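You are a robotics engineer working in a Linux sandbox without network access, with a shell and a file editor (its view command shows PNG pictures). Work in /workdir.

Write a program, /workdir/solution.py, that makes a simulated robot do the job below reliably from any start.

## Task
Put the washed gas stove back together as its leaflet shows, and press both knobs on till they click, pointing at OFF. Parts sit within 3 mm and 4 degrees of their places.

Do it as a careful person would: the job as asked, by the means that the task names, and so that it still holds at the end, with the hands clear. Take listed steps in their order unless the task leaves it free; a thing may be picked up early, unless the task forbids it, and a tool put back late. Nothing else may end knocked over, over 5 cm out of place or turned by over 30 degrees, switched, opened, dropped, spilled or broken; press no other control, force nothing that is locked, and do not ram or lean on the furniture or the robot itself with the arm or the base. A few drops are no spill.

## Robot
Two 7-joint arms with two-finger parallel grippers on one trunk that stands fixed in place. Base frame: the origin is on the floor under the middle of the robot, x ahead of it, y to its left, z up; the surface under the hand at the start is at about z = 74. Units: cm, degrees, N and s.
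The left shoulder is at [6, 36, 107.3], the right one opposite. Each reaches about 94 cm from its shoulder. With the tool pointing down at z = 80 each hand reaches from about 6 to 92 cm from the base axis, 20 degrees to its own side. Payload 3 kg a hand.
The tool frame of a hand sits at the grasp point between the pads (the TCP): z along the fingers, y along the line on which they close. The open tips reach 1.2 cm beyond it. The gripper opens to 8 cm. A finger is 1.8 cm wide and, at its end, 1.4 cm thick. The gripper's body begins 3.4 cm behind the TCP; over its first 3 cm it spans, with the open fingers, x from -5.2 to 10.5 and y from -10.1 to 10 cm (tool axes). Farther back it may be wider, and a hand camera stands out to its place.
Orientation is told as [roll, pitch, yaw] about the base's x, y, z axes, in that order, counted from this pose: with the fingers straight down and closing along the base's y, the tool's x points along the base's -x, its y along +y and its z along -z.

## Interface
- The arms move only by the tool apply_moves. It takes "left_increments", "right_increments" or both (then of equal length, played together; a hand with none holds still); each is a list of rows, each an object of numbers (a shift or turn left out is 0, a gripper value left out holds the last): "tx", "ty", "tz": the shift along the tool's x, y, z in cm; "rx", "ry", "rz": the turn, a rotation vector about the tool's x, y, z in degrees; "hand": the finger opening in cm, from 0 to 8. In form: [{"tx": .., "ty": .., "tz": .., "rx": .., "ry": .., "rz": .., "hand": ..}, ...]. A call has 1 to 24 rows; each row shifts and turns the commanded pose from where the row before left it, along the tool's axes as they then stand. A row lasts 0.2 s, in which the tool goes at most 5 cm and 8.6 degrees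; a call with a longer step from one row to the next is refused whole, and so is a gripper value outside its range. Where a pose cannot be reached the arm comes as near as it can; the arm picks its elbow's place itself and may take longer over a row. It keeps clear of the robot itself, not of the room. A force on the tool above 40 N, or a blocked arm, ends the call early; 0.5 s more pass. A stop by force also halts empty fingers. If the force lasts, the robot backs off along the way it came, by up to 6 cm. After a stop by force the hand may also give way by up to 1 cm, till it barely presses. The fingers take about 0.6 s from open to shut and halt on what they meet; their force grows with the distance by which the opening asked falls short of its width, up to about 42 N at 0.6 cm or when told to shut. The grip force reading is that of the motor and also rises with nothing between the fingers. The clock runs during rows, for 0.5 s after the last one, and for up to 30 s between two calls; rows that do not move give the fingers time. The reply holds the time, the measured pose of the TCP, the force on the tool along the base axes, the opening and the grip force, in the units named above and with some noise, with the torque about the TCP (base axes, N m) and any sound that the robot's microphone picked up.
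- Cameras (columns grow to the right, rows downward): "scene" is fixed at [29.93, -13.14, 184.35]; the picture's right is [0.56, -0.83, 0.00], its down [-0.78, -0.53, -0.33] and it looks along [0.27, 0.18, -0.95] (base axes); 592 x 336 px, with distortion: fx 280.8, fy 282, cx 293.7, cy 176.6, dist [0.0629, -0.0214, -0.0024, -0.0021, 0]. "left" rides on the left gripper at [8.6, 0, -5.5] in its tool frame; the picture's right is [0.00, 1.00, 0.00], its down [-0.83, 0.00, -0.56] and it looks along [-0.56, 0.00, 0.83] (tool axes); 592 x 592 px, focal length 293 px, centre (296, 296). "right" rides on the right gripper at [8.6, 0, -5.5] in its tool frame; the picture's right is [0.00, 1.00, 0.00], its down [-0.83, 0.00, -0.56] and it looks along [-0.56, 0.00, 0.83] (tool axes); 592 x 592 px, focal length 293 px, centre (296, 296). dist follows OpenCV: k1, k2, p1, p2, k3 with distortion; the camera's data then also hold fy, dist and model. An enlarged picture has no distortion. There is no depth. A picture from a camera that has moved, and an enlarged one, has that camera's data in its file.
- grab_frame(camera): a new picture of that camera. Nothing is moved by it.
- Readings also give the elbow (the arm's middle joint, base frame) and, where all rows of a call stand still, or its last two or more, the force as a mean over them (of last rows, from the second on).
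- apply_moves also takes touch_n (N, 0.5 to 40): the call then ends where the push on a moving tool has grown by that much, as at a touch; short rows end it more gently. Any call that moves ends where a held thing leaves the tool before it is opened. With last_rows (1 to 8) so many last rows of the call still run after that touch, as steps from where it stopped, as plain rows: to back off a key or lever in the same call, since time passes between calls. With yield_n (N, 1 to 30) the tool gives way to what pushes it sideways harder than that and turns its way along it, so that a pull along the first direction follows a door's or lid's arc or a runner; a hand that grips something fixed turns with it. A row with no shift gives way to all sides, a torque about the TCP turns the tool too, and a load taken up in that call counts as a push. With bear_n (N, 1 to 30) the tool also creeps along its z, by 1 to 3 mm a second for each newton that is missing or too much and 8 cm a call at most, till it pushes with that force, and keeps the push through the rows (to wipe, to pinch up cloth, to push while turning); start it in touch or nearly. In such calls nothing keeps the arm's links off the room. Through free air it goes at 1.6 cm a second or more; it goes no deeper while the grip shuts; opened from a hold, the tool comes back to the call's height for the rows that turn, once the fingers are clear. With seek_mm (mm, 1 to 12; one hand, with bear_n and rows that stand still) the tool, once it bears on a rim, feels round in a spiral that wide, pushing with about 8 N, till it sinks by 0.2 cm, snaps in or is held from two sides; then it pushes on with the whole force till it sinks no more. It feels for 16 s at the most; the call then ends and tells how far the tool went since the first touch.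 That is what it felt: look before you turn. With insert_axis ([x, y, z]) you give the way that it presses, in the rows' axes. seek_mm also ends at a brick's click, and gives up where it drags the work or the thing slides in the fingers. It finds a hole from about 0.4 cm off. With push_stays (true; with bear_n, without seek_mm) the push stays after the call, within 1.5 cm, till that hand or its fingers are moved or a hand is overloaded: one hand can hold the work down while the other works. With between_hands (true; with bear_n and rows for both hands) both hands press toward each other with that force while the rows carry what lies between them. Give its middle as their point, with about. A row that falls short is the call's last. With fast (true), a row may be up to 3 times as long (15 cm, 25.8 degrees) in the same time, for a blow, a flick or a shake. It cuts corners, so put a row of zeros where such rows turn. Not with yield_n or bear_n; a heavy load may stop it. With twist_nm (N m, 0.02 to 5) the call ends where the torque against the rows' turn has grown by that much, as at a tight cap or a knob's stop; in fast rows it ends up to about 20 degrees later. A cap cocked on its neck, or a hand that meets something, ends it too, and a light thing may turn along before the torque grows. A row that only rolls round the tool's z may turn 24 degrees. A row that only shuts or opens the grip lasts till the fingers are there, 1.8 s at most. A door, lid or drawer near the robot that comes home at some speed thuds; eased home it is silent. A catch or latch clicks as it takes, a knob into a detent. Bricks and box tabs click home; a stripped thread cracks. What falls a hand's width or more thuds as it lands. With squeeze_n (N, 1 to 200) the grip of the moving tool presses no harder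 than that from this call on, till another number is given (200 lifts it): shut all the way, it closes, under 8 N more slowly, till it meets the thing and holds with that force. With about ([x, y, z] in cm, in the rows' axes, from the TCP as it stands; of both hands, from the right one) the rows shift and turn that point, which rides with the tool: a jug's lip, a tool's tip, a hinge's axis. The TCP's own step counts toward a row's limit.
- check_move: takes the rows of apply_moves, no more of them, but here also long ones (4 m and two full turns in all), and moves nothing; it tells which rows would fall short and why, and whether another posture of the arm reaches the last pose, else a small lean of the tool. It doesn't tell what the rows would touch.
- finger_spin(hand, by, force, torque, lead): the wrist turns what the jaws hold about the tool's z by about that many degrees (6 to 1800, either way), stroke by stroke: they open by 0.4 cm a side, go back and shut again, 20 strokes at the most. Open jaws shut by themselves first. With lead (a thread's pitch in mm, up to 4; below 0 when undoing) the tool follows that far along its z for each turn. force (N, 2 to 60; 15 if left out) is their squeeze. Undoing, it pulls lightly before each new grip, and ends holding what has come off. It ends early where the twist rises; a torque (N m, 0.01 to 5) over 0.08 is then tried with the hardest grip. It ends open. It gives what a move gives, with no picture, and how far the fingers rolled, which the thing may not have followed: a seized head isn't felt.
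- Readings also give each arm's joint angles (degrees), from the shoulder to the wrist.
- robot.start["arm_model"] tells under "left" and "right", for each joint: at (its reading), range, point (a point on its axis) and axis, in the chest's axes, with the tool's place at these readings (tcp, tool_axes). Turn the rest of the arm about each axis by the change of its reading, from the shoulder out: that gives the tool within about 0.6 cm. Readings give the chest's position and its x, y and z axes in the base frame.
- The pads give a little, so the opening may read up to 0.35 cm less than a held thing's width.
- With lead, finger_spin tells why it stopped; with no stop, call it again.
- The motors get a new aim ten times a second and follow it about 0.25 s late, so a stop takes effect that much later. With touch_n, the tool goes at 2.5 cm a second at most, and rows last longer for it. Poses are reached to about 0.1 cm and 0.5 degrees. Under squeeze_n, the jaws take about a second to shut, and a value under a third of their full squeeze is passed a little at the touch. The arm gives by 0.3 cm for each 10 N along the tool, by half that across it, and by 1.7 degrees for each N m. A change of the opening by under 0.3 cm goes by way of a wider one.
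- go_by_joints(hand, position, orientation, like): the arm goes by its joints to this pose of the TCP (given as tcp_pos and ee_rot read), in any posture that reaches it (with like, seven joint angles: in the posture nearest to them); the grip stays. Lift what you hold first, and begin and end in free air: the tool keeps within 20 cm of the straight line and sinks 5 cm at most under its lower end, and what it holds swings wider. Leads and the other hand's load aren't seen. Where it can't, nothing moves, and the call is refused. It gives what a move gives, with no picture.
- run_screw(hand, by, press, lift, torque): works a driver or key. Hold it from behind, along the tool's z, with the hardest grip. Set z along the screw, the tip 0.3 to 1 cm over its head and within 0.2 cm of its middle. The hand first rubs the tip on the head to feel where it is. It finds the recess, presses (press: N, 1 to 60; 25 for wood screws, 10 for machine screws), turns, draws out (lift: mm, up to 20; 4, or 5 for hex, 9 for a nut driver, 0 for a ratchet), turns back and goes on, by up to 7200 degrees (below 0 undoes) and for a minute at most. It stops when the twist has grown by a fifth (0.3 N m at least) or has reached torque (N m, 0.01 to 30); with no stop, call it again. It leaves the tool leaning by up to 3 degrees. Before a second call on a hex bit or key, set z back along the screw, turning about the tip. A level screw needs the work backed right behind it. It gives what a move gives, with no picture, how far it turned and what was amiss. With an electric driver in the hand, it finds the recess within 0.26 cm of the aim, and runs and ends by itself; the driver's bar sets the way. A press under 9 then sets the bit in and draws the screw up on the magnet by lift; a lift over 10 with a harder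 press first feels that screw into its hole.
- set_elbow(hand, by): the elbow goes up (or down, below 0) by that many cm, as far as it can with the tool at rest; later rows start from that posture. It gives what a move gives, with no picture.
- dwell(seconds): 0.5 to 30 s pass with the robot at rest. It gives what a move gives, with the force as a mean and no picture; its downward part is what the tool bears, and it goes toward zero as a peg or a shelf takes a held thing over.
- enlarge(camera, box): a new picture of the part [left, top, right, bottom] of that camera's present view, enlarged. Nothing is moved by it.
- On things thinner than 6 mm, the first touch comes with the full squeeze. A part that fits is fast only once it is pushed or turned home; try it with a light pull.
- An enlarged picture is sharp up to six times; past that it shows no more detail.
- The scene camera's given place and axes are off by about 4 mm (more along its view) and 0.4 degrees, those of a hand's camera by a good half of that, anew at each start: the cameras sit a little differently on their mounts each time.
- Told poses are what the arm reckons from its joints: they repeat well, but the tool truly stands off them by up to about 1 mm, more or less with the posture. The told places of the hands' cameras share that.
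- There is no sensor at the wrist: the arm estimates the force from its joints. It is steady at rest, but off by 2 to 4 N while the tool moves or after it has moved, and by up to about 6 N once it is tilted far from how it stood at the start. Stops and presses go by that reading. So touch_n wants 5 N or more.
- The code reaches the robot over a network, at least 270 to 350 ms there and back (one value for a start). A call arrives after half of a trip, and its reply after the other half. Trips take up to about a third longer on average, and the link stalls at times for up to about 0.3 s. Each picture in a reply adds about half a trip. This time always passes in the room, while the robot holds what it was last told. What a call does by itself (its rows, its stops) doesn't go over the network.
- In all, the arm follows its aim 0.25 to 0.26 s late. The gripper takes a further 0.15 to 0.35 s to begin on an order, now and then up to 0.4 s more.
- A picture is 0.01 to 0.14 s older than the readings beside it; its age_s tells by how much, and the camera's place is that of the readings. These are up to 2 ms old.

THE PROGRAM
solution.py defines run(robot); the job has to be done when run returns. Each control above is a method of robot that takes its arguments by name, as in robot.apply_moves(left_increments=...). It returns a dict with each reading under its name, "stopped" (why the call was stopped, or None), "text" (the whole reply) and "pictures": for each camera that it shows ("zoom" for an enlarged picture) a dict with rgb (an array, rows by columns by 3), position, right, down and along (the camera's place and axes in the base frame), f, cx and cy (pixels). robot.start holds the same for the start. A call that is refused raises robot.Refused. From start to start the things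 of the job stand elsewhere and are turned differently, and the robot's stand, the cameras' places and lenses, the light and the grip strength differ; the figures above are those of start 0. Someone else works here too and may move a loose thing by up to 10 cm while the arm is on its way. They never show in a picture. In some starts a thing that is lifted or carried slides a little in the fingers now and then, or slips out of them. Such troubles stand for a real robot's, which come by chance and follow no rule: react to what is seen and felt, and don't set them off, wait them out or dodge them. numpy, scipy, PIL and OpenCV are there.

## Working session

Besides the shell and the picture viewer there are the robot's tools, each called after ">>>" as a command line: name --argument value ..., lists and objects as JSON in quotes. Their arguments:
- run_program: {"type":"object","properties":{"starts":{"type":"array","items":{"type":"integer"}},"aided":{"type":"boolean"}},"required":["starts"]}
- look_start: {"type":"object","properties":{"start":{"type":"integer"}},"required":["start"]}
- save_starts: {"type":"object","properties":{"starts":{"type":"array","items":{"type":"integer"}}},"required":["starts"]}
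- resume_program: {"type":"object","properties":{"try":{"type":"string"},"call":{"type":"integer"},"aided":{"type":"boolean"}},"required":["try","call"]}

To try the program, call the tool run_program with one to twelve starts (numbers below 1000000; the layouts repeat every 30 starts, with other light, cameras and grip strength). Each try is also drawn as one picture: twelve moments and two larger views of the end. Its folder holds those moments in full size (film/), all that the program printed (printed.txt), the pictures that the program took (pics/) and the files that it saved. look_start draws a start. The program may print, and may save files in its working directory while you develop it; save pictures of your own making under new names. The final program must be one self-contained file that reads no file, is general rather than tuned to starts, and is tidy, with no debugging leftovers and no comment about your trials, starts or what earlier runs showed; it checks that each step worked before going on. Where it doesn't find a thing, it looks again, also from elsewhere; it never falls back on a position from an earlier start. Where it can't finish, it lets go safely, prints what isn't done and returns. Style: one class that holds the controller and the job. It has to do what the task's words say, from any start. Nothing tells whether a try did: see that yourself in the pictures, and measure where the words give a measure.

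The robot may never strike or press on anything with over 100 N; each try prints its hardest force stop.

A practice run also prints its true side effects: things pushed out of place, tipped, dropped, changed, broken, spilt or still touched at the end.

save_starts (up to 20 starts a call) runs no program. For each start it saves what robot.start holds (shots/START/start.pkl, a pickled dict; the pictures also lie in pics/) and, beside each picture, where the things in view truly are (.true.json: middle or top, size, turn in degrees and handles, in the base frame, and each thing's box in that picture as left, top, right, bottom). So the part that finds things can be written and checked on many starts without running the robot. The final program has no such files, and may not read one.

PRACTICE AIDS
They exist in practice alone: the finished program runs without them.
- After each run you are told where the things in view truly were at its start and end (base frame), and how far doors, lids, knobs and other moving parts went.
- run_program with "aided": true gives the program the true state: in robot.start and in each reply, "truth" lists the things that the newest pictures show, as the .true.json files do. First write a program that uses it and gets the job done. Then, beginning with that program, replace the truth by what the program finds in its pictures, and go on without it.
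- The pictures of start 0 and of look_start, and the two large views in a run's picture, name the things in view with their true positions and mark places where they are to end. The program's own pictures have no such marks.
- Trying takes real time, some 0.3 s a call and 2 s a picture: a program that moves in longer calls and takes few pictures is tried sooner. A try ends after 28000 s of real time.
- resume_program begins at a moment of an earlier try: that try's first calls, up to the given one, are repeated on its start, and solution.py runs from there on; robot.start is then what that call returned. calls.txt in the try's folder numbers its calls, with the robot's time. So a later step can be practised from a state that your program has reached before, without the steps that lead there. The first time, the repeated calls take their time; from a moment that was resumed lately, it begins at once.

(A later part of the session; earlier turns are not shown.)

```bash
cd /workdir && cat src/a_geometry.py && cat src/b_vision.py
```

```text
"""Puts the gas stove together as its leaflet shows and presses both knobs on at OFF.

Things are found by fitting their known edges to the pictures of the hand cameras.
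Poses are 4 x 4 matrices in the base frame; units are cm, degrees and N.
"""
import contextlib
import itertools
from types import SimpleNamespace

import cv2
import numpy as np
from numpy.linalg import inv, norm
from scipy.ndimage import binary_erosion, median_filter
from scipy.optimize import least_squares
from scipy.spatial import cKDTree
from scipy.spatial.transform import Rotation


# ---------------------------------------------------------------- geometry

def frame(position=(0, 0, 0), turn=(0, 0, 0)):
    """Pose, or stack of poses, from a position and a rotation vector."""
    position, turn = np.broadcast_arrays(np.array(position, float), np.array(turn, float))
    pose = np.zeros(position.shape[:-1] + (4, 4))
    rotation = Rotation.from_rotvec(np.array(turn).reshape(-1, 3), degrees=True).as_matrix()
    pose[..., :3, :3] = rotation.reshape(pose.shape[:-2] + (3, 3))
    pose[..., :3, 3] = position
    pose[..., 3, 3] = 1
    return pose


def spin(angle):
    return frame(turn=np.multiply.outer(angle, (0, 0, 1)))


def raised(pose, height):
    return frame((0, 0, height)) @ pose


def moved(pose, points):
    return points @ np.swapaxes(pose[..., :3, :3], -1, -2) + pose[..., None, :3, 3]


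def rotation_of(pose):
    return Rotation.from_matrix(pose[:3, :3]).as_rotvec(degrees=True)


def heading(pose):
    """How far a pose is turned about the vertical, whatever its lean."""
    return np.degrees(np.arctan2(pose[1, 0] - pose[0, 1], pose[0, 0] + pose[1, 1]))


def lean(pose):
    return np.degrees(np.arccos(np.clip(pose[2, 2], -1, 1)))


def unit(vectors):
    return vectors / (norm(vectors, axis=-1, keepdims=True) + 1e-9)


def wrap(angle, period=360):
    return (angle + period / 2) % period - period / 2


def grid(*axes):
    return np.stack(np.meshgrid(*axes, indexing="ij"), -1).reshape(-1, len(axes))


def box_points(low, high, step):
    """Points on the surface of a box."""
    points = grid(*[np.linspace(a, b, int(abs(b - a) / step) + 2) for a, b in zip(low, high)])
    return points[(np.isclose(points, low) | np.isclose(points, high)).any(1)]


def box_distance(points, low, high):
    beyond = np.maximum(np.subtract(low, points), points - high)
    return norm(np.maximum(beyond, 0), axis=-1) + np.minimum(beyond.max(-1), 0)


def circle(radius, z, x=0.0, y=0.0, count=None):
    """An edge, as rows of a point and the edge's direction there."""
    angle = np.linspace(0, 2 * np.pi, count or int(12 + 30 * radius ** 0.7), endpoint=False)
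    cos, sin = np.cos(angle), np.sin(angle)
    return np.stack([x + radius * cos, y + radius * sin, z + 0 * cos, -sin, cos, 0 * cos], 1)


def polyline(corners, step=0.25):
    """Straight edges, in the same form as circle()."""
    rows = []
    for a, b in itertools.pairwise(np.array(corners, float)):
        length = norm(b - a)
        count = int(length / step) + 1
        rows += [np.r_[a + (b - a) * (i + 0.5) / count, (b - a) / length] for i in range(count)]
    return np.array(rows)


def thinned(rows, count):
    return rows[np.linspace(0, len(rows) - 1, min(count, len(rows))).astype(int)]


# ---------------------------------------------------------------- the things of the job

CELL, BORDER = 0.025, 3.0       # the raster on which distances to a profile are stored


def variant(thing, **changes):
    return SimpleNamespace(**{**vars(thing), **changes})


def make_shape(name, profile, marks=(), bars=(), bounds=None, **facts):
    """A solid turned from a (radius, height) profile, cut to `bounds`, with boxes added."""
    profile = np.array(profile, float)
    size = ((profile.max(0) + 2 * BORDER) / CELL).astype(int)
    solid = np.zeros(size[::-1], np.uint8)
    outline = np.where(profile == 0, (-BORDER, 0), profile)
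    cv2.fillPoly(solid, [np.round((outline + BORDER) / CELL).astype(np.int32)], 1)
    field = CELL * (cv2.distanceTransform(1 - solid, cv2.DIST_L2, 5)
                    - cv2.distanceTransform(solid, cv2.DIST_L2, 5))
    limit = np.inf if bounds is None else bounds[1][0]
    edges = np.vstack([circle(r, z) for r, z in profile if 0 < r < limit] + list(marks))
    walls = [(a, b) for a, b in itertools.pairwise(profile)
             if b[1] - a[1] > 0.35 and abs(b[0] - a[0]) < 0.15 and a[0] < limit]
    section = polyline([(r, 0, z) for r, z in [*profile, profile[0]]], 1.0)
    skin = np.vstack([edges] + [circle(r, z) for r, _, z, *_ in section if 0 < r < limit])
    shape = SimpleNamespace(
        name=name, field=field, bars=bars, bounds=bounds, edges=edges, marks=marks, walls=walls,
        radius=norm(edges[:, :2], axis=1).max(), height=edges[:, 2].max(),
        skin=thinned(skin, 300)[:, :3], side=np.eye(4), angles=range(0, 360, 15), brass=False)
    return variant(shape, **facts)


def distance_to(shape, pose, points):
    """Distance from points to a solid, negative inside it."""
    local = moved(inv(pose), points)
    cell = (np.stack([local[..., 2], np.hypot(local[..., 0], local[..., 1])], -1) + BORDER) / CELL
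    held = np.clip(cell, 0, np.array(shape.field.shape) - 1)
    index = np.round(held).astype(int)
    distance = shape.field[index[..., 0], index[..., 1]] + CELL * norm(cell - held, axis=-1)
    if shape.bounds is not None:
        distance = np.maximum(distance, box_distance(local, *shape.bounds))
    for angle, low, high in shape.bars:
        distance = np.minimum(distance, box_distance(local @ spin(angle)[:3, :3], low, high))
    return distance


def clearance(points, solids, floor):
    """Distance from points to the nearest of the solids and the level on which they stand."""
    gap = points[..., 2] - floor
    for shape, pose in solids:
        near = points[..., 2] < pose[2, 3] + shape.height + 2
        gap[~near] = np.minimum(gap[~near], 2)
        gap[near] = np.minimum(gap[near], distance_to(shape, pose, points[near]))
    return gap


def surface_heights(places, solids, floor):
    """The height of the highest surface at each (x, y)."""
    points = np.c_[places, np.full(len(places), floor + 14)]
    falling = np.ones(len(points), bool)
    while falling.any():
        gap = clearance(points[falling], solids, floor)
        points[falling, 2] -= np.clip(gap, 0.1, 1) * (gap > 0.02)
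        falling[falling] = gap > 0.02
    return points[:, 2]


def upside_down(shape, pose):
    return pose @ frame((0, 0, shape.height), (180, 0, 0))


def turned_edges(edges, pose):
    return np.hstack([moved(pose, edges[:, :3]), edges[:, 3:] @ pose[:3, :3].T])


# The stove's frame lies on the table under the burner; its x points to the back, as OFF does.
SPINDLES = [(-11.25, 10.6), (-11.25, -10.6)]
STOVE_PROFILE = [(0, 0), (22, 0), (22, 7.5), (7.58, 7.5), (7.4, 6.0), (3.4, 6.0), (3.4, 6.6),
                 (1.5, 6.6), (1.5, 8.9), (1.2, 9.2), (0.9, 9.2), (0.9, 8.7), (0, 8.7)]
STOVE_BOUNDS = ((-14.8, -14.5, 0), (11.2, 14.5, 10))
BURNER = make_shape("burner", STOVE_PROFILE, bounds=STOVE_BOUNDS)
STOVE = make_shape(
    "stove", STOVE_PROFILE, bounds=STOVE_BOUNDS,
    bars=[(0, (x - 0.3, y - 0.3, 7), (x + 0.3, y + 0.3, 8.85)) for x, y in SPINDLES],
    marks=[polyline([(-14.75, -14.45, 7.5), (11.15, -14.45, 7.5), (11.15, 14.45, 7.5),
                     (-14.75, 14.45, 7.5), (-14.75, -14.45, 7.5)], 1.0)]
    + [edge for x, y in SPINDLES for edge in (
        circle(0.28, 8.9, x, y), circle(0.42, 7.53, x + 0.2, y + 2.74),
        circle(0.25, 7.53, x - 1.68, y + 2.17),
        polyline([(x + 2.03, y, 7.53), (x + 2.46, y + 0.35, 7.53), (x + 2.46, y - 0.35, 7.53),
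                  (x + 2.03, y, 7.53)], 0.15))])

SUPPORT_ARMS = (45, 135, 225, 315)
SUPPORT_ARM = [(10, 0), (10, 5.2), (4, 5.2), (4, 4.1), (9.1, 4.1), (9.1, 0.95)]

# seat: height of the part's foot over the table once it is in place;  period: the turn after
# which it looks the same (0 for a round part);  grips: where the TCP goes, seen from above, with
# the fingers closing along y;  tips: the fingertips' height over the foot;  width: the opening
# on the part;  play: how much wider the fingers come and go;  slide: how far it may slide home
# by itself where the fingers cannot follow;  face: radius and height of a ring of its own colour;
# under: the radius of the grip, the tips and the width where it is taken by its underside.
DRIP_RING = make_shape(
    "drip ring",
    [(4.75, 0), (6.6, 0), (7.4, 1.25), (8.6, 1.25), (8.6, 2.0), (8.35, 2.0), (8.35, 1.45),
     (7.2, 1.45), (6.5, 0.2), (4.95, 0.2), (4.95, 1.7), (4.75, 1.7)],
    seat=6.2, period=0, grips=[(0, 4.78), (0, -4.78)], tips=0.75, width=0.3, play=(0.6, 0.5),
    slide=0.5, face=(7.8, 1.45), under=(6.63, 0.15, 3.94))
BURNER_BASE = make_shape(
    "burner base", [(1.6, 0), (4.4, 0), (4.4, 2.2), (4.0, 2.2), (4.0, 0.8), (1.6, 0.8)],
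    seat=6.6, period=0, grips=[(0, 4.15), (0, -4.15)], tips=1.1, width=0.4, play=(1.2, 0.7),
    slide=0.6, face=(2.8, 0.8), under=(2.86, 1.1, 3.08))
FLAME_RING = make_shape(
    "flame ring",
    [(3.1, 0), (3.85, 0), (3.85, 0.5), (4.6, 0.5), (4.6, 1.7), (4.5, 1.8), (3.1, 1.8)],
    seat=8.3, period=0, grips=[(0, 3.8), (0, -3.8)], tips=0.8, width=1.58, play=(1.2, 0.45),
    slide=0.25, face=(3.8, 1.8), under=(3.8, 0.4, 1.58), brass=True)
RING_COVER = make_shape(
    "ring cover",
    [(2.5, 0), (2.95, 0), (2.95, 0.5), (4.8, 0.5), (4.8, 0.9), (4.6, 1.1), (2.6, 1.1), (2.5, 0.97)],
    seat=9.6, period=0, grips=[(0, 3.58), (0, -3.58)], tips=0.2, width=2.36, play=(1.1, 0.6),
    slide=0.25, face=(3.6, 1.1), under=(3.58, 0.1, 2.36))
CROWN = make_shape(
    "crown", [(1.6, 0), (2.05, 0), (2.05, 3.4), (1.6, 3.4)],
    seat=7.4, period=0, grips=[(0, 0)], tips=2.4, width=4.03, play=(1.6, 0.6),
    slide=1.3, face=(1.82, 3.4), under=(0, 2.0, 4.03), brass=True)
CROWN_COVER = make_shape(
    "crown cover", [(0, 0), (1.5, 0), (1.5, 0.7), (2.2, 0.7), (2.2, 1.3), (2.0, 1.5), (0, 1.5)],
    seat=10.1, period=0, grips=[(0, 0)], tips=0.45, width=4.28, play=(1.5, 0.8),
    slide=0.4, face=(1.2, 1.5), under=(0, 0.15, 4.28))
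SUPPORT = make_shape(
    "pan support", [(8.75, 0.1), (9.35, 0.1), (9.35, 0.95), (8.75, 0.95)],
    bars=[(angle, low, high) for angle in SUPPORT_ARMS for low, high in (
        ((4, -0.3, 4.1), (10, 0.3, 5.2)), ((9.1, -0.3, 0), (10, 0.3, 5.2)))],
    marks=[turned_edges(polyline([(r, side, z) for r, z in SUPPORT_ARM], 0.4), spin(angle))
           for angle in SUPPORT_ARMS for side in (-0.3, 0.3)],
    seat=7.5, period=90, grips=[(5.2, 0), (-5.2, 0)], tips=3.6, width=0.6, play=(2.0, 1.2),
    slide=0.3, face=(9.05, 0.95), under=(9.03, 3.7, 0.65), angles=SUPPORT_ARMS)
KNOB = make_shape(
    "knob", [(0, 0), (1.9, 0), (1.9, 0.45), (1.6, 0.55), (1.53, 2.2), (0, 2.27)],
    marks=[polyline([(0.25, -0.15, 2.32), (1.5, -0.15, 2.32), (1.5, 0.15, 2.32),
                     (0.25, 0.15, 2.32), (0.25, -0.15, 2.32)], 0.06)],
    seat=7.7, period=360, grips=[(0, 0)], tips=0.7, width=3.1, play=(2.2, 1.5),
    slide=0.0, face=(0.9, 2.25), under=(0, 1.1, 3.8))
POINTER = variant(KNOB, edges=KNOB.marks[0], walls=[])
CROWN_PORTS = circle(2.07, 2.85, count=240)[:, :3]

# The leaflet's steps: each part with its place in the stove's frame.
STEPS = [(part, frame((0, 0, part.seat))) for part in (
    DRIP_RING, BURNER_BASE, FLAME_RING, RING_COVER, CROWN, CROWN_COVER, SUPPORT)]
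STEPS += [(KNOB, frame((x, y, KNOB.seat))) for x, y in SPINDLES]


# ---------------------------------------------------------------- the hand

DOWN = np.diag([-1.0, 1.0, -1.0, 1.0])      # fingers straight down, closing along y
CAMERA = np.array([[0, -0.828, -0.561, 8.6], [1, 0, 0, 0], [0, -0.561, 0.828, -5.5], [0, 0, 0, 1]])
BODY_BOXES = [((-2.1, -10.2, -11), (2.1, 10.2, -3.4)), ((7, -1.7, -9.3), (10.7, 1.7, -4.8)),
              ((-5.3, -4.5, -9.2), (-2, 4.5, -5.4)), ((-4.5, -4.5, -27), (4.5, 4.5, -11))]
BODY_POINTS = np.vstack([box_points(low, high, 1.8) for low, high in BODY_BOXES])


def backed(tool, distance, up=(0, 0, 1)):
    """The tool drawn back as nearly straight up as the pads can slide on what is between them."""
    closing = tool[:3, 1]
    return frame(distance * unit(up - (closing @ up) * closing)) @ tool


def from_below(part):
    """The part, with the facts that count when it is taken by its underside."""
    radius, tips, width = part.under
    return variant(part, side=upside_down(part, np.eye(4)), grips={(0, radius), (0, -radius)},
                   tips=tips, width=width, play=(1.2, 0.7),
                   angles=range(0, 360, 90 if part is SUPPORT else 15))


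def grasps(part, most_tilt):
    """(tilt, tool pose in the part's frame) for each way to take hold of the part."""
    found = []
    for (x, y), tilt in itertools.product(part.grips, range(-most_tilt, most_tilt + 1, 8)):
        slope = np.radians(abs(tilt))
        height = part.tips + 1.2 * np.cos(slope) + 0.7 * np.sin(slope)
        tools = part.side @ spin(part.angles) @ frame((x, y, height), (0, tilt, 0)) @ DOWN
        if distance_to(part, np.eye(4), moved(tools[0], BODY_POINTS)).min() > 0.6:
            found += [(tilt, tool) for tool in tools]
    return found


def finger_sections(width, side):
    """Corners of one finger's cross-sections, from its tip back to the gripper's body."""
    return np.array([[(x, side * (width / 2 + y), z) for x in (-half, half) for y in (near, far)]
                     for z, half, near, far in ((1.2, 0.7, 0, 1.4), (0.95, 0.9, 0, 1.4),
                                                (-0.7, 0.9, 0, 1.5), (-2.0, 1.05, 1.5, 2.6),
                                                (-3.4, 1.05, 1.5, 2.6))])


def hand_points(width):
    """Points on the hand in the tool frame, and the room that each should keep round it."""
    corners = np.concatenate([finger_sections(width, side) for side in (-1, 1)])
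    share = grid(np.linspace(0, 1, 3), np.linspace(0, 1, 7))
    blend = np.stack([(1 - share[:, 0]) * (1 - share[:, 1]), (1 - share[:, 0]) * share[:, 1],
                      share[:, 0] * (1 - share[:, 1]), share[:, 0] * share[:, 1]], 1)
    fingers = (blend @ corners).reshape(-1, 3)
    room = np.r_[np.where(fingers[:, 2] > 0, 0.0, 0.3), np.full(len(BODY_POINTS), 1.2)]
    return np.vstack([fingers, BODY_POINTS]), room


# ---------------------------------------------------------------- the arms

SIDE = {"left": 1, "right": -1}
OTHER = {"left": "right", "right": "left"}
UPPER_ARM, FOREARM, WRIST_OFFSET, HAND_LENGTH = 32.66, 39.27, 8.8, 20.7


def strain(shoulder, side, poses):
    """How awkward tool poses are for an arm with its elbow up; infinite where out of reach."""
    axis, ahead = poses[..., :3, 2], -poses[..., :3, 0]
    flange = poses[..., :3, 3] - HAND_LENGTH * axis - shoulder
    out = unit(flange * (1, 1, 0))
    forearm = out
    for _ in range(3):
        offset = unit(forearm - axis * (forearm * axis).sum(-1, keepdims=True))
        wrist = flange - WRIST_OFFSET * offset
        span = norm(wrist, axis=-1)
        fold = np.clip((span ** 2 + FOREARM ** 2 - UPPER_ARM ** 2) / (2 * span * FOREARM), -1, 1)
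< truncated lines 324-408 >
...ew.camera[:3, 3] - points[seen]
    path = points[seen, None] + SIGHT_STEPS[:, None] * (ray / norm(ray, axis=1)[:, None])[:, None]
    free = np.ones(len(path), bool)
    for shape, pose in solids:
        free[free] = distance_to(shape, pose, path[free]).min(1, initial=1) > -0.04
    seen[seen] = free
    return seen


def outline(shape, pose, eye):
    """All edges of a solid, with the outlines of its round walls as seen from `eye`."""
    edges = [shape.edges]
    x, y = (inv(pose) @ np.r_[eye, 1])[:2]
    for (r0, z0), (r1, z1) in shape.walls:
        if np.hypot(x, y) > 1.2 * r0:
            for side in (-1, 1):
                angle = np.arctan2(y, x) + side * np.arccos(r0 / np.hypot(x, y))
                wall = polyline([(r0, 0, z0), (r1, 0, z1)])
                edges.append(turned_edges(wall, spin(np.degrees(angle))))
    return turned_edges(np.vstack(edges), pose)


def visible_edges(view, things, others=(), most=np.inf):
    edges = np.vstack([outline(shape, pose, view.camera[:3, 3]) for shape, pose in things])
    edges = thinned(edges, most)
    return edges[in_sight(view, edges[:, :3], [*things, *others])]


def traced(view, edges, poses):
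    """Edges carried by `poses`: in the camera's frame, in pixels, and their picture direction."""
    relative = inv(view.camera) @ poses
    points = moved(relative, edges[:, :3])
    along = edges[:, 3:] @ np.swapaxes(relative[..., :3, :3], -1, -2)
    direction = along[..., :2] - points[..., :2] * (along[..., 2:] / points[..., 2:])
    return points, pixels(view, points), direction


def rate(view, edges, poses, blur):
    """How well edges carried by each of the poses lie on the picture's edges (1 at best)."""
    near = nearness(view, blur)
    _, where, direction = traced(view, edges, poses)
    column, row = (np.clip(where[..., k] + 0.5, 0, near.shape[2 - k] - 1).astype(int) for k in (0, 1))
    angle = np.arctan2(direction[..., 1], direction[..., 0])
    values = near[np.round(angle * BINS / np.pi).astype(int) % BINS, row, column]
    return values.sum(-1) / 100 / np.maximum(view.open[row, column].sum(-1), 0.6 * len(edges) + 1)


def match(view, edges, pose, reach):
    """For each edge point, how far the picture's edge lies across it, within `reach` pixels."""
    points, where, direction = traced(view, edges, pose)
    normal = direction[:, ::-1] * (1, -1) / (norm(direction, axis=1)[:, None] + 1e-9)
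    steps = np.arange(-reach - 1, reach + 1.5)
    path = where[:, None] + steps[:, None] * normal[:, None]
    gx, gy = sample(view.gx, path), sample(view.gy, path)
    across = np.sqrt(((gx * normal[:, :1, None] + gy * normal[:, 1:, None]) ** 2).mean(2))
    whole = np.sqrt((gx ** 2 + gy ** 2).mean(2))
    before, here, after = across[:, :-2], across[:, 1:-1], across[:, 2:]
    peak = (here > before) & (here >= after) & (here > np.maximum(view.noise, 0.9 * whole[:, 1:-1]))
    offset = steps[1:-1] + 0.5 * (before - after) / np.minimum(before - 2 * here + after, -1e-9)
    strength = peak * here / (here + 2 * view.noise)
    best = np.arange(len(edges)), (strength * np.exp(-(steps[1:-1] / reach) ** 2)).argmax(1)
    weight = strength[best] * (sample(view.open, where)[0] > 0)
    return SimpleNamespace(points=points, where=where, normal=normal, weight=weight,
                           offset=np.where(weight > 0, offset[best], 0))


def settle(sights, pivot, state, spread, reaches):
    """Gauss-Newton steps on a motion (shift, turn) of edges that are given in the pivot's frame."""
    for reach in reaches:
        pose = pivot @ frame(state[:3], state[3:])
        stiffness, pull = np.diag(spread ** -2.0), -state * spread ** -2.0
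        for view, edges in sights:
            found = match(view, edges, pose, reach)
            depth = found.points[:, 2:]
            slope = np.c_[found.normal, -(found.normal * found.points[:, :2]).sum(1) / depth[:, 0]]
            slope = view.f / depth * slope @ view.camera[:3, :3].T @ pivot[:3, :3]
            arm = edges[:, :3] @ frame(turn=state[3:])[:3, :3].T
            rows = np.c_[slope, np.radians(np.cross(arm, slope))]
            weight = 0.3 * found.weight / (1 + (3 * found.offset / reach) ** 2)
            stiffness += rows.T @ (rows * weight[:, None])
            pull += rows.T @ (found.offset * weight)
        state = state + np.linalg.solve(stiffness, pull)
    return state


def agreement(sights, pose):
    """The share of the edge points in sight that have an edge of the picture on them."""
    hits = []
    for view, edges in sights:
        found = match(view, edges, pose, 3)
        slack = 0.8 + 0.02 * view.f / found.points[:, 2]
        hits.append(np.minimum(1, 1.6 * found.weight) * np.exp(-0.5 * (found.offset / slack) ** 2))
    return sum(h.sum() for h in hits) / (sum(len(h) for h in hits) + 10)


def fit(things, views, spread, others=(), pivot=None):
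    """Moves things as one body onto their edges in the views.

    `spread` tells how far off they may be, along and about the pivot's axes.
    Returns the first thing's pose and how well the pictures agree with it.
    """
    shape, pose = things[0]
    if pivot is None:
        pivot = frame((pose @ (0, 0, shape.height / 2, 1))[:3])
    spread = np.maximum(spread, 1e-3)

    def sights_at(state):
        carried = pivot @ frame(state[:3], state[3:])
        there = [(s, carried @ inv(pivot) @ p) for s, p in things]
        seen = [(v, turned_edges(visible_edges(v, there, others), inv(carried))) for v in views]
        return [(view, edges) for view, edges in seen if len(edges) > 8]

    sights = sights_at(np.zeros(6))
    if not sights:
        return pose, 0.0
    sights_few = [(view, thinned(edges, 120)) for view, edges in sights]
    scale = sights[0][0].f / norm(sights[0][0].camera[:3, 3] - pivot[:3, 3])
    doubt = scale * max(spread[:3].max(), np.radians(spread[3:].max()) * shape.radius / 2)
    random = np.random.default_rng(0)
    states, width = np.zeros((1, 6)), 1.0
    for blur in [b for b in (12, 6, 3) if doubt > 1.5 * b] + [1.5]:
        states = np.vstack([states, states[random.integers(len(states), size=1500)]
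                            + width * spread * random.normal(size=(1500, 6))])
        poses = pivot @ frame(states[:, :3], states[:, 3:])
        score = sum(rate(view, edges, poses, blur) for view, edges in sights_few) / len(sights)
        states = states[np.argsort(0.004 * ((states / spread) ** 2).sum(1) - score)[:24]]
        width = min(0.5, blur / doubt)
    states = [settle(sights_few, pivot, state, spread, (6, 4, 3))
              for state in (np.zeros(6), *states[::3])]
    state = max(states, key=lambda s: agreement(sights, pivot @ frame(s[:3], s[3:]))
                - 0.004 * ((s / spread) ** 2).sum())
    sights = sights_at(state)
    state = settle(sights, pivot, state, spread, (4, 3, 3))
    carried = pivot @ frame(state[:3], state[3:])
    return carried @ inv(pivot) @ pose, agreement(sights, carried)


def best_of(fits):
    return max(fits, key=lambda item: item[1], default=(None, 0.0))


def scan(shape, view, level, low, high, others=(), count=8):
    """The likeliest poses of a solid that stands upright anywhere in a level rectangle."""
    tile, found = 8.0, []
    for corner in grid(*[np.arange(a, b, tile) for a, b in zip(low, high)]):
        middle = frame((*(corner + tile / 2), level))
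        edges = visible_edges(view, [(shape, middle)], others, 230)
        if len(edges) < 25:
            continue
        step = max(0.2, 2.5 * norm(view.camera[:3, 3] - middle[:3, 3]) / view.f)
        blur = min((2, 3, 6), key=lambda b: abs(
            b - 0.7 * step * view.f / norm(view.camera[:3, 3] - middle[:3, 3])))
        offsets = np.arange(-tile / 2, tile / 2, step)
        shifts = frame(grid(offsets, offsets, [0]))
        score = rate(view, thinned(edges, 110), shifts, blur)
        found.append((score.max(), shifts[score.argmax()] @ middle))
    return [pose for _, pose in sorted(found, key=lambda item: -item[0])[:count]]


def without(view, solids):
    """A copy of the view in which the searches pass over the edges of known solids."""
    edges = visible_edges(view, solids)
    known = np.vstack([edges + np.c_[shift * edges[:, 3:], 0 * edges[:, 3:]]
                       for shift in (-0.2, 0, 0.2)])
    return variant(view, nearness={}, known=known)


def rummage(shape, views, point, solids, floor, reach=9.0):
    """The likeliest poses of a solid that has come to rest near a point, in any attitude."""
    cell = 0.2
    span = np.arange(-1, 1, cell / (reach + shape.radius + 4)) * (reach + shape.radius + 4)
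    exact = surface_heights(point[:2] + grid(span, span), solids, floor).reshape(len(span), -1)
    worn = cv2.erode(exact, np.ones((4, 4)))
    offsets = np.arange(-reach, reach, 2 * cell)
    offsets = grid(offsets, offsets)
    offsets = offsets[norm(offsets, axis=1) < reach]
    cells = np.round((offsets - span[0]) / cell).astype(int) @ (len(span), 1)
    found = []
    for tip in (0, 8, 16, *range(24, 181, 13)):
        for way in np.linspace(0, 360, 1 + int(28 * np.sin(np.radians(tip))), endpoint=False):
            attitude = spin(way) @ frame(turn=(0, tip, 0)) @ frame((0, 0, -shape.height / 2))
            skin = moved(attitude, shape.skin)
            under = cells[:, None] + np.round(skin[:, :2] / cell).astype(int) @ (len(span), 1)
            high, low = ((heights.take(under) - skin[:, 2]).max(1) for heights in (exact, worn))
            places = np.vstack([np.c_[offsets, high], np.c_[offsets, low][high - low > 0.4]])
            poses = frame(places + (*point[:2], 0)) @ attitude
            middle = frame((*point[:2], np.median(high))) @ attitude
            score = np.zeros(len(poses))
            best = np.arange(len(poses))
            for view in views:
                edges = turned_edges(visible_edges(view, [(shape, middle)], (), 230), inv(middle))
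                score[best] += rate(view, thinned(edges, 80), poses[best], 3)
                best = np.argsort(-score)[:400]
            found += [(score[k] / len(views), poses[k]) for k in best[:3]]
    distinct = []
    for _, pose in sorted(found, key=lambda item: -item[0]):
        if all(norm(pose[:3, 3] - other[:3, 3]) > 0.8 or lean(inv(other) @ pose) > 15
               for other in distinct):
            distinct.append(pose)
        if len(distinct) == 12:
            break
    return distinct


def best_turn(shape, pose, views, period, blur=2):
    """The pose turned about its own axis to where the solid's marks fit best."""
    if not period:
        return pose
    poses = pose @ spin(np.arange(0, period, 2))
    marks = np.vstack(shape.marks)
    return poses[sum(rate(view, marks, poses, blur) for view in views).argmax()]


def pointed(pose, views):
    """A knob's pose, turned to where its pointer alone fits best."""
    middle = frame(POINTER.edges[:, :3].mean(0))
    fitted, agreed = best_of(
        fit([(POINTER, guess)], views, (0.08, 0.08, 0, 0, 0, 8), pivot=guess @ middle)
        for guess in (pose, best_turn(KNOB, pose, views, 360, blur=6)))
    return pose @ spin(heading(inv(pose) @ fitted)) if agreed > 0.4 else pose


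def ported(pose, views, others):
    """The crown's pose, or that pose upside down if its flame ports show at the other end."""
    def spottiness(pose):
        points, spots = moved(pose, CROWN_PORTS), []
        for view in views:
            red = np.log(sample(view.rgb, project(view, points))[0, :, 0] + 16.0)
            seen = in_sight(view, points, [(CROWN, pose), *others])
            spots.append((median_filter(red, 15, mode="wrap") - red)[binary_erosion(seen, [1] * 15)])
        return np.concatenate(spots).clip(0).sum() / (sum(map(len, spots)) + 10)

    turned = upside_down(CROWN, pose)
    return turned if spottiness(turned) > 0.003 + 2 * spottiness(pose) else pose


def colour_fits(part, pose, view, others=()):
    """Whether the part's face shows brass (or its glare) where it should, else grey or black."""
    points = moved(pose, circle(*part.face)[:, :3])
    points = points[in_sight(view, points, others)]
    if len(points) < 5:
        return True
    red, green, blue = np.median(sample(view.rgb, project(view, points))[0], axis=0) + 12.0
    if part.brass:
        return green > 240 or red > green > blue and red > 1.7 * blue
    return 0.87 < red / green < 1.26 and 0.8 < red / blue < 1.6


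def appeared(before, after, level):
    """Points on a level where a fixed camera shows something new, the plainest first."""
    def busyness(picture):
        smooth = cv2.GaussianBlur(np.log(picture["rgb"].astype(np.float32) + 16), (0, 0), 1)
        return cv2.GaussianBlur(abs(cv2.Laplacian(smooth, cv2.CV_32F)).mean(2), (0, 0), 3)

    gain = busyness(after) - busyness(before)
    row, column = np.nonzero((gain == cv2.dilate(gain, np.ones((25, 25)))) & (gain > 0.005))
    rays = np.c_[column - after["cx"], row - after["cy"], np.full(len(row), after["f"])]
    rays = rays[np.argsort(-gain[row, column])] @ [after[k] for k in ("right", "down", "along")]
    return after["position"] + rays * (level - after["position"][2]) / rays[:, 2:]


def stereo_points(first, second):
    """Points in the room from two views, the second taken a little to the right of the first."""
    baseline = second.camera[:3, 3] - first.camera[:3, 3]
    right = baseline / norm(baseline)
    down = np.cross(first.camera[:3, 2], right)
    down /= norm(down)
    axes = np.stack([right, down, np.cross(right, down)], 1)
    span = 16 * int(first.f * norm(baseline) / 14 / 16 + 1)
    lens = np.array([[first.f, 0, first.centre[0]], [0, first.f, first.centre[1]], [0, 0, 1]])
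    wide = lens + [[0, 0, span], [0, 0, 0], [0, 0, 0]]
    size = (first.rgb.shape[1] + span, first.rgb.shape[0])
    greys, marks = [], []
    for view in (first, second):
        warp = wide @ axes.T @ view.camera[:3, :3] @ inv(lens)
        grey = cv2.GaussianBlur(cv2.cvtColor(view.rgb, cv2.COLOR_RGB2GRAY), (0, 0), 0.8)
        mark = (np.abs(view.gx).mean(2) > 4 * view.noise) * cv2.erode(view.open, np.ones((9, 9)))
        greys.append(cv2.warpPerspective(grey, warp, size))
        marks.append(cv2.warpPerspective(mark, warp, size, flags=cv2.INTER_NEAREST))
    matcher = cv2.StereoSGBM_create(0, span, 7, P1=200, P2=1600, disp12MaxDiff=1, preFilterCap=31,
                                    uniquenessRatio=25, speckleWindowSize=80, speckleRange=1)
    disparity = matcher.compute(*greys) / 16
    row, column = np.nonzero((marks[0] > 0) & (disparity > 15))
    shift = disparity[row, column]
    both = marks[1][row, np.maximum(np.round(column - shift), 0).astype(int)] > 0
    rays = np.c_[column, row, np.ones(len(row))] @ inv(wide).T @ axes.T
    points = (first.camera[:3, 3] + rays * (first.f * norm(baseline) / shift)[:, None])[both]
    if len(points) == 0:
        return points
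    return points[cKDTree(points).query_ball_point(points, 0.8, return_length=True) >= 10]
```

```bash
cd /workdir && sed -n 318,334p src/a_geometry.py && sed -n 1,78p src/b_vision.py
```

```text
    forearm = out
    for _ in range(3):
        offset = unit(forearm - axis * (forearm * axis).sum(-1, keepdims=True))
        wrist = flange - WRIST_OFFSET * offset
        span = norm(wrist, axis=-1)
        fold = np.clip((span ** 2 + FOREARM ** 2 - UPPER_ARM ** 2) / (2 * span * FOREARM), -1, 1)
        slope = (np.arcsin(wrist[..., 2] / span) - np.arccos(fold) - np.radians(12))[..., None]
        forearm = np.cos(slope) * unit(wrist * (1, 1, 0)) + np.sin(slope) * (0, 0, 1)
    bend = np.degrees(np.arccos(np.clip((forearm * axis).sum(-1), -1, 1)))
    roll = side * np.degrees(np.arctan2((np.cross(ahead, offset) * axis).sum(-1),
                                        (ahead * offset).sum(-1)))
    roll = abs(wrap(roll + 45))
    across = np.maximum(-side * poses[..., 1, 3] - 10, 0)
    possible = ((span > 28) & (span < 71.7) & (roll < 150) & (bend > 12) & (across < 22)
                & ((offset * out).sum(-1) > 0.3))
    cost = 1.5 * (np.maximum(span - 67.5, 0) / 4) ** 3 + 0.4 * (roll / 150) ** 4 + 0.03 * across
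    return np.where(possible, cost, np.inf)


# ---------------------------------------------------------------- pictures

BINS = 8                        # directions by which a picture's edges are sorted
SIGHT_STEPS = np.r_[np.arange(0.12, 4, 0.1), np.arange(4, 14, 0.3)]


def pixels(view, points):
    """Picture coordinates of points given in the camera's frame."""
    return view.centre + view.f * points[..., :2] / np.maximum(points[..., 2:], 0.5)


def project(view, points):
    return pixels(view, moved(inv(view.camera), points))


def sample(image, where):
    where = np.array(where, np.float32, ndmin=3)
    return cv2.remap(image, where, None, cv2.INTER_LINEAR)


def make_view(picture, mount, tool, width):
    """A hand camera's picture with its pose, its gradients and the part that the hand hides."""
    u, _, vt = np.linalg.svd(np.stack([picture[k] for k in ("right", "down", "along")], 1))
    told = frame(picture["position"])
    told[:3, :3] = u @ vt
    view = SimpleNamespace(rgb=picture["rgb"], f=picture["f"], told=told, camera=told @ mount,
                           centre=np.array([picture["cx"], picture["cy"]]) - 0.5, nearness={},
                           known=np.zeros((0, 6)))
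    smooth = cv2.GaussianBlur(np.log(view.rgb.astype(np.float32) + 16), (0, 0), 1.1)
    view.gx, view.gy = (cv2.Sobel(smooth, cv2.CV_32F, *order) / 8 for order in ((1, 0), (0, 1)))
    view.noise = max(0.004, 2.5 * np.median(np.sqrt((view.gx ** 2 + view.gy ** 2).mean(2))))
    view.open = np.zeros(view.rgb.shape[:2], np.uint8)
    view.open[4:-4, 4:-4] = 1
    solids = [np.vstack(pair) for side in (-1, 1)
              for pair in itertools.pairwise(finger_sections(width, side))]
    for corners in solids + [grid((-2.1, 2.1), (-10, 10), (-6, -3.3))]:
        grown = (corners[:, None] + 0.15 * grid((-1, 1), (-1, 1), (-1, 1))).reshape(-1, 3)
        outline = project(view, moved(tool, grown)).astype(np.int32)
        cv2.fillConvexPoly(view.open, cv2.convexHull(outline), 0)
    return view


def nearness(view, blur):
    """Per direction and pixel, how much nearer an edge is than is usual thereabouts, in percent."""
    if not view.nearness:
        best = (view.gx ** 2 + view.gy ** 2).argmax(2)[..., None]
        gx, gy = (np.take_along_axis(g, best, 2)[..., 0] for g in (view.gx, view.gy))
        edges = cv2.Canny(*(np.int16(np.clip(100 * g / view.noise, -2e4, 2e4)) for g in (gx, gy)),
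                          130, 260, L2gradient=True)
        edges = (edges > 0) & (view.open > 0)
        angle = np.degrees(np.arctan2(gx, -gy))
        _, known, direction = traced(view, view.known, np.eye(4))
        known_angle = np.degrees(np.arctan2(direction[:, 1], direction[:, 0]))
        view.nearness[0] = []
        for middle in np.arange(0, 180, 180 / BINS):
            chosen = np.uint8(edges & (abs(wrap(angle - middle, 180)) < 20))
            for x, y in known[abs(wrap(known_angle - middle, 180)) < 30]:
                cv2.circle(chosen, (round(x), round(y)), 2, 0, -1)
            quarters = 4 * cv2.distanceTransform(1 - chosen, cv2.DIST_L2, 5)
            view.nearness[0].append(np.uint8(np.minimum(quarters, 255)))
    if blur not in view.nearness:
        falloff = np.float32(100 * np.exp(-0.5 * np.minimum(np.arange(256) / 4 / blur, 8) ** 2))
        view.nearness[blur] = np.stack(
            [np.int8((near - 0.8 * cv2.GaussianBlur(near, (0, 0), 4 * blur)) * view.open)
             for near in map(falloff.take, view.nearness[0])])
    return view.nearness[blur]


def in_sight(view, points, solids):
    """Which points the picture shows, given the solids that may hide them."""
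    seen = sample(view.open, project(view, points))[0] > 0
    ray = view.camera[:3, 3] - points[seen]
    path = points[seen, None] + SIGHT_STEPS[:, None] * (ray / norm(ray, axis=1)[:, None])[:, None]
    free = np.ones(len(path), bool)
    for shape, pose in solids:
        free[free] = distance_to(shape, pose, path[free]).min(1, initial=1) > -0.04
```

```bash
cd /workdir && sed -n 1,370p src/c_job.py
```

```text
# ---------------------------------------------------------------- the job

TABLE = 74.0                    # about; the stove's fit tells it closely
LOOKOUTS = [("left", 58, 30), ("right", 58, -28), ("left", 36, 32), ("right", 36, -30),
            ("left", 52, 0), ("left", 62, 48), ("right", 60, -52), ("right", 36, 0)]
HOVER = 3.5                     # height over a grasp or a seat from which the hand looks again
PLAIN_POSTURE = [-30, -34, 0, 147, 0, 67, -30]      # joint angles of a parked arm
FAINT, LIKELY, SURE = 0.3, 0.47, 0.55               # how well a thing's edges agree with pictures


class StoveJob:
    """Moves the arms, looks, and works through the leaflet's steps."""

    def __init__(self, robot):
        self.robot = robot
        self.state = robot.start
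        self.shoulder = {hand: np.add(self.state["chest position"],
                                      robot.start["arm_model"][hand]["point"][0]) for hand in SIDE}
        self.mount = {hand: np.eye(4) for hand in SIDE}     # a camera's true place in its told one
        self.stove = {}                                     # the stove's pose as each arm finds it
        self.placed = []                                    # parts that are on, in its frame
        self.first_overview = None                          # the scene before anything is moved
        self.surveys = []                                   # (hand, views) of the table
        self.clutter = np.zeros((0, 3))                     # points of whatever else stands about
        self.clutter_tree = cKDTree(self.clutter)
        self.vacated = []                                   # where parts have lain on the table
        self.clicks = 0

    # ------------------------------------------------------------ moving

    def act(self, control, **arguments):
        reply = getattr(self.robot, control)(**arguments)
        if "left_tcp_pos" in reply:
            self.state = reply
        self.clicks += "snap" in str(reply.get("heard"))
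        return reply

    def play(self, hand, rows, **options):
        return self.act("apply_moves", **{f"{hand}_increments": rows}, **options)

    def tool(self, hand):
        turn = Rotation.from_euler("xyz", self.state[f"{hand}_ee_rot"], degrees=True)
        return frame(self.state[f"{hand}_tcp_pos"], turn.as_rotvec(degrees=True)) @ DOWN

    def width(self, hand):
        return self.state[f"{hand}_width"]

    def twist(self, hand):
        """How far the upper arm is turned out of its plain posture."""
        return abs(self.state[f"{hand}_joint angles"][2])

    def strain(self, hand, poses):
        return strain(self.shoulder[hand], SIDE[hand], poses)

    def bearing(self, hand, point):
        x, y = point[:2] - self.shoulder[hand][:2]
        return np.degrees(np.arctan2(y, x))

    def between(self, hand, start, end, shares):
        """Poses on the straight way, turning the way round that the last joint allows."""
        headings, leans = [], []
        for pose in (start, end):
            middle = self.bearing(hand, pose[:3, 3]) - 45 * SIDE[hand]
            headings.append(middle + wrap(heading(pose @ DOWN) - middle))
            leans.append(rotation_of(spin(-headings[-1]) @ pose @ DOWN))
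        ends = np.c_[[start[:3, 3], end[:3, 3]], np.outer(headings, (0, 0, 1)), leans]
        mixed = ends[0] + np.outer(shares, ends[1] - ends[0])
        return frame(mixed[:, :3], mixed[:, 3:6]) @ frame(turn=mixed[:, 6:]) @ DOWN

    def legs(self, hand, start, end, step):
        """The way as runs of poses, one a row, that begin and end gently and fit into a call."""
        rough = self.between(hand, start, end, np.linspace(0, 1, 9))
        turn = 8 * max(norm(rotation_of(inv(a) @ b)) for a, b in itertools.pairwise(rough))
        rows = max(norm(end[:3, 3] - start[:3, 3]) / step, turn / 7.5, 0.01)
        count = int(np.ceil(rows / 18))
        pace = np.r_[0.3, 0.7, np.ones(max(0, int(np.ceil(rows / count)) - 2)), 0.7, 0.3]
        return [list(self.between(hand, start, end, (k + np.cumsum(pace) / pace.sum()) / count))
                for k in range(count)]

    def move(self, hand, *goals, step=4.5, width=None, **options):
        """Goes straight from goal to goal, till it is stopped. Tells whether it arrived."""
        last = self.tool(hand)
        calls = [[]]
        for start, end in itertools.pairwise([last, *goals]):
            for leg in self.legs(hand, start, end, step):
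                if len(calls[-1]) + len(leg) > 22:
                    calls.append([])
                calls[-1] += leg
        for poses in calls:
            rows = []
            for pose in poses:
                change = inv(last) @ pose
                values = map(float, (*change[:3, 3], *rotation_of(change)))
                rows.append(dict(zip(("tx", "ty", "tz", "rx", "ry", "rz"), values)))
                last = pose
            if width is not None:
                rows[0]["hand"] = float(width)
            reply = self.play(hand, rows + [{"tz": 0.0}] * 2, **options)
            if reply["stopped"] or not self.is_at(hand, last, 1.5):
                return False
        return self.is_at(hand, last, 0.6)

    def is_at(self, hand, pose, within):
        off = inv(pose) @ self.tool(hand)
        return norm(off[:3, 3]) < within and norm(rotation_of(off)) < 6 * max(within, 0.5)

    def grip(self, hand, width):
        self.play(hand, [{"hand": float(np.clip(width, 0, 8))}, {"tz": 0.0}])

    def rise(self, hand, height):
        self.move(hand, raised(self.tool(hand), height), step=2.5)

    # ------------------------------------------------------------ keeping clear

    def assembly(self, hand):
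        """The stove and the parts on it, as (shape, pose)."""
        if hand not in self.stove:
            return []
        return [(shape, self.stove[hand] @ at) for shape, at in [(STOVE, np.eye(4)), *self.placed]]

    def table(self, hand):
        return self.stove[hand][2, 3] if hand in self.stove else TABLE

    def note_clutter(self, hand, views):
        """Takes in what a stereo pair shows above the table, in place of older low points there."""
        points = stereo_points(*views)
        points = points[(points[:, 2] > self.table(hand) + 0.7) & (points[:, 2] < TABLE + 40)]
        old = self.clutter
        if len(old):
            shown = np.all([sample(view.open, project(view, old))[0] > 0 for view in views], 0)
            old = old[~shown | (old[:, 2] > TABLE + 12)]
        self.clutter = np.unique(np.round(np.vstack([old, points]) / 0.6), axis=0) * 0.6
        self.forget(*self.assembly(hand))

    def forget(self, *things):
        """Leaves things whose shapes are known out of the clutter."""
        for shape, pose in things:
            if shape is STOVE:
                gap = box_distance(moved(inv(pose), self.clutter), (-15, -15, -1), (13, 15, 29))
            else:
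                gap = distance_to(shape, pose, self.clutter)
            self.clutter = self.clutter[gap > 1]
        columns = self.clutter[:, None] - np.outer(np.arange(0, 9, 1.5), (0, 0, 1))
        self.clutter_tree = cKDTree(columns[columns[..., 2] > TABLE])

    def crowding(self, hand, poses, width, load=None):
        """For each tool pose, how much the hand and its load lack of the room that they should
        keep: to the table and the stove, and to the clutter."""
        points, room = hand_points(width)
        if load is not None:
            carried = moved(load[1], thinned(load[0].edges, 150)[:, :3])
            points, room = np.vstack([points, carried]), np.r_[room, np.full(len(carried), 1.3)]
        points = moved(poses, points)
        gap = clearance(points, self.assembly(hand), self.table(hand))
        loose = self.clutter_tree.query(points, distance_upper_bound=2.5)[0]
        return np.maximum(room - gap, 0).max(-1), np.maximum(room + 0.7 - loose, 0).max(-1)

    def travel(self, hand, goal, width=None, load=None):
        """Goes up, across and down to the goal, by the lowest way that is clear and in reach.
        Tells whether it arrived; an empty hand that did not draws up."""
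        start = self.tool(hand)
        opening = max(width or 0, self.width(hand))
        least, way = np.inf, []
        for lift, back in itertools.product((0, 2, 4, 7, 10, 14, 20), (0, 8, 16)):
            height = max(start[2, 3], goal[2, 3]) + lift
            above = [raised(pose, height - pose[2, 3]) for pose in (start, goal)]
            outward = [(pose[:3, 3] - self.shoulder[hand]) * (1, 1, 0) for pose in above]
            drawn = [frame(-unit(out) * np.clip(norm(out) - 66, 0, back)) @ pose
                     for out, pose in zip(outward, above)]
            across = [above[0], *drawn, above[1]]
            poses = np.array([pose for a, b in itertools.pairwise(across)
                              if a is drawn[0] or not np.allclose(a, b)
                              for leg in self.legs(hand, a, b, 3) for pose in leg])
            cost = 50 * np.isinf(self.strain(hand, poses)).mean() + 0.01 * (lift + back / 4)
            if cost < least:
                firm, loose = self.crowding(hand, poses, opening, load)
                cost += 3 * firm.max() + loose.max()
                if cost < least:
                    least, way = cost, across
        way = [b for a, b in itertools.pairwise([start, *way, goal]) if not np.allclose(a, b)]
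        arrived = self.move(hand, *(way or [goal]), width=width, step=3.5 if load else 4.5)
        if not arrived and load is None:
            self.rise(hand, max(0, TABLE + 33 - self.tool(hand)[2, 3]))
        return arrived

    def park(self, hand):
        """Takes a hand out of the other's way, in a plain posture. Tells whether it is there."""
        position = [38.0, 54.0 * SIDE[hand], TABLE + 36]
        pose = frame(position) @ DOWN
        arrived = self.is_at(hand, pose, 2) or self.travel(hand, pose)
        if self.tool(hand)[2, 3] > TABLE + 30 and (self.twist(hand) > 10 or not arrived):
            with contextlib.suppress(self.robot.Refused):
                self.act("go_by_joints", hand=hand, position=position, orientation=[0, 0, 0],
                         like=PLAIN_POSTURE)
        return self.is_at(hand, pose, 4)

    def use(self, hand):
        """Clears the way for one hand."""
        if not (self.park(OTHER[hand]) or self.park(OTHER[hand])):
            raise RuntimeError(f"the {OTHER[hand]} arm does not get out of the way")
        if self.twist(hand) > 28:
            self.park(hand)
        return hand

    # ------------------------------------------------------------ looking

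    def look(self, hand, point=None, radius=None):
        """A view of the hand's camera; enlarged round `point` if a radius is given."""
        tool = self.tool(hand)
        if radius is None:
            picture = self.act("grab_frame", camera=hand)["pictures"][hand]
        else:
            whole = self.robot.start["pictures"][hand]
            size = min(whole["rgb"].shape[:2])
            x, y, depth = moved(inv(tool @ CAMERA), np.array([point]))[0]
            half = np.clip(whole["f"] * radius / depth, size / 10, size / 2)
            middle = np.array([whole["cx"], whole["cy"]]) + whole["f"] * np.array([x, y]) / depth
            left, top = (np.clip(middle, half, size - half) - half).astype(int).tolist()
            box = [left, top, left + int(2 * half), top + int(2 * half)]
            picture = self.act("enlarge", camera=hand, box=box)["pictures"]["zoom"]
        return make_view(picture, self.mount[hand], tool, self.width(hand))

    def viewpoint(self, hand, point, distance, turn=0, tilt=0):
        """A clear tool pose in reach from which the camera has `point` well above the fingers."""
        poses = []
        for more_tilt, farther in itertools.product(range(0, 41, 8), (0, 5, 10)):
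            pose = (spin(self.bearing(hand, point)) @ frame(turn=(0, -tilt - more_tilt, 0))
                    @ spin(turn) @ DOWN)
            target = CAMERA @ np.r_[(distance + farther) * unit(np.array([0, -0.16, 1])), 1]
            poses.append(frame(point - (pose @ target)[:3]) @ pose)
        poses = np.array(poses)
        firm, loose = self.crowding(hand, raised(poses, -1), 8)
        cost = np.minimum(self.strain(hand, poses), 99) + 3 * firm + loose
        return poses[np.argmin(cost + 0.02 * np.arange(len(poses)))]

    def look_twice(self, hand, pose, baseline, point=None, radius=None):
        """A stereo pair from either side of a tool pose."""
        self.travel(hand, pose @ frame((0, -baseline / 2, 0)), width=8)
        first = self.look(hand, point, radius)
        self.move(hand, self.tool(hand) @ frame((0, baseline, 0)))
        return [first, self.look(hand, point, radius)]

    def survey(self, hand, x, y):
        """Looks over the table from high up, with the camera above (x, y)."""
        self.use(hand)
        pose = frame(turn=(0, 8, 0)) @ DOWN
        pose[:3, 3] = np.subtract((x, y, TABLE + 42), (pose @ CAMERA)[:3, 3])
        views = self.look_twice(hand, pose, 9)
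        self.note_clutter(hand, views)
        self.surveys.append((hand, views))

    def overview(self):
        """The scene camera's picture with both arms parked."""
        for hand in SIDE:
            self.park(hand)
        return self.act("grab_frame", camera="scene")["pictures"]["scene"]

    def nearer_hand(self, point):
        return min(SIDE, key=lambda hand: norm(point - self.shoulder[hand]))

    def in_reach(self, point):
        return point[0] > 20 and norm((point - self.shoulder[self.nearer_hand(point)])[:2]) < 96

    # ------------------------------------------------------------ the stove

    def find_stove(self):
        """Finds the stove in the surveys, adding more of them until it is found."""
        self.survey(*LOOKOUTS[0])
        for lookout in LOOKOUTS[1:]:
            self.survey(*lookout)
            views = [view for _, pair in self.surveys for view in pair]
            guesses = [best_turn(STOVE, pose, views, 360) for view in views[::2]
                       for pose in scan(BURNER, view, TABLE, (30, -48), (94, 48), count=2)]
            pose, agreed = best_of(fit([(STOVE, guess)], views, (0.5, 0.5, 0.5, 0, 0, 2))
                                   for guess in guesses)
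            if agreed > FAINT:
                self.stove = {hand: pose for hand in SIDE}
                self.forget((STOVE, pose))
                return
        raise RuntimeError("the stove is not found")

    def calibrate(self, hand):
        """Finds the stove's pose and the camera's place on the hand from views round the burner."""
        self.use(hand)
        stove, sights = self.stove[hand], []
        for distance, turn, tilt, radius in (
                (30, 0, 0, None), (21, 55, 0, 8.5), (21, -110, 0, 8.5), (21, -45, 0, 8.5),
                (21, 0, -14, 8.5), (22, 0, 20, 8.5)):
            point = (stove @ (0 if radius else -4, 0, 7.5, 1))[:3]
            self.travel(hand, self.viewpoint(hand, point, distance, turn * SIDE[hand], tilt), 8)
            view = self.look(hand, point, radius)
            pose, agreed = fit([(STOVE, stove)], [view], (0.4, 0.4, 0.4, 0.3, 0.3, 0.5))
            if agreed > FAINT:
                edges = turned_edges(visible_edges(view, [(STOVE, pose)]), inv(pose))
                sights.append((view, edges, match(view, edges, pose, 3)))
        if len(sights) < 4:
            raise RuntimeError("the stove is not seen well enough")

        def poses(values):
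            return frame(values[:3]) @ stove @ spin(values[3]), frame(values[4:7], values[7:])

        def misses(values):
            pose, mount = poses(values)
            rows = [values[4:] * 4]
            for view, edges, found in sights:
                where = pixels(view, moved(inv(view.told @ mount) @ pose, edges[:, :3]))
                miss = ((where - found.where) * found.normal).sum(1) - found.offset
                rows.append(miss * found.weight * found.points[:, 2] / view.f / 0.04)
            return np.concatenate(rows)

        solution = least_squares(misses, np.zeros(10), loss="soft_l1")
        self.stove[hand], self.mount[hand] = poses(solution.x)
        for owner, views in self.surveys:
            for view in views:
                view.camera = view.told @ self.mount[owner]

    # ------------------------------------------------------------ finding a loose part

    def could_lie(self, hand, part, pose):
        """Whether the part in this pose stays out of the table and the stove."""
        return clearance(moved(pose, part.skin), self.assembly(hand), self.table(hand)).min() > -0.4

    def spot(self, part, hand, views, low, high):
        """(pose, agreement) wherever the views may show the part standing on the table."""
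        stove, found = self.assembly(hand)[:1], []
        guesses = [pose for view in views
                   for pose in scan(part, view, self.table(hand), low, high, stove)
                   if colour_fits(part, pose, view, stove) and self.could_lie(hand, part, pose)]
        for count, pose in enumerate(guesses):
            if all(norm(pose[:3, 3] - earlier[:3, 3]) > 0.5 for earlier in guesses[:count]):
                pose = best_turn(part, pose, views, part.period)
                pose, agreed = fit([(part, pose)], views, (0.2, 0.2, 0.05, 0, 0, 2), stove)
                if all(colour_fits(part, pose, view, stove) for view in views):
                    found.append((pose, agreed))
        return found

    def spot_fallen(self, part, hand, views, point):
        """The same for a part that may lie in any attitude, also on the stove."""
        solids, found = self.assembly(hand), []
        views = [without(view, solids) for view in views]
        for pose in rummage(part, views, point, solids, self.table(hand)):
            pose, _ = fit([(part, pose)], views, (0.3, 0.3, 0.3, 4, 4, 4), solids)
            pose = best_turn(part, pose, views, part.period)
            pose, agreed = fit([(part, pose)], views, (0.2, 0.2, 0.2, 3, 3, 3), solids)
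            if self.could_lie(hand, part, pose) and all(
                    colour_fits(part, pose, view, solids) for view in views):
                found.append((pose, agreed))
        return found

    def close_views(self, hand, part, pose):
        point = (pose @ (0, 0, part.height / 2, 1))[:3] + (0, 0, part.height / 2)
        viewpoint = self.viewpoint(hand, point, 18 + 0.8 * part.radius, tilt=-8)
        return self.look_twice(hand, viewpoint, 10, point, 1.2 * part.radius + 1.5)

    def look_for(self, part, point, fallen):
        """Looks round a point. Returns the part's pose there, or None."""
        hand = self.use(self.nearer_hand(point))
        solids = self.assembly(hand)
        point = np.r_[point[:2], surface_heights([point[:2]], solids, self.table(hand))]
        views = self.look_twice(hand, self.viewpoint(hand, point, 22 + part.radius), 6)
        self.note_clutter(hand, views)
        found = self.spot(part, hand, views, point[:2] - 16, point[:2] + 16)
        if fallen:
            self.travel(hand, self.viewpoint(hand, point, 22 + part.radius, -90 * SIDE[hand]))
            found += self.spot_fallen(part, hand, [*views, self.look(hand)], point)
        pose, agreed = best_of(found)
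        if agreed < FAINT or not self.in_reach(pose[:3, 3]):
            return None
```

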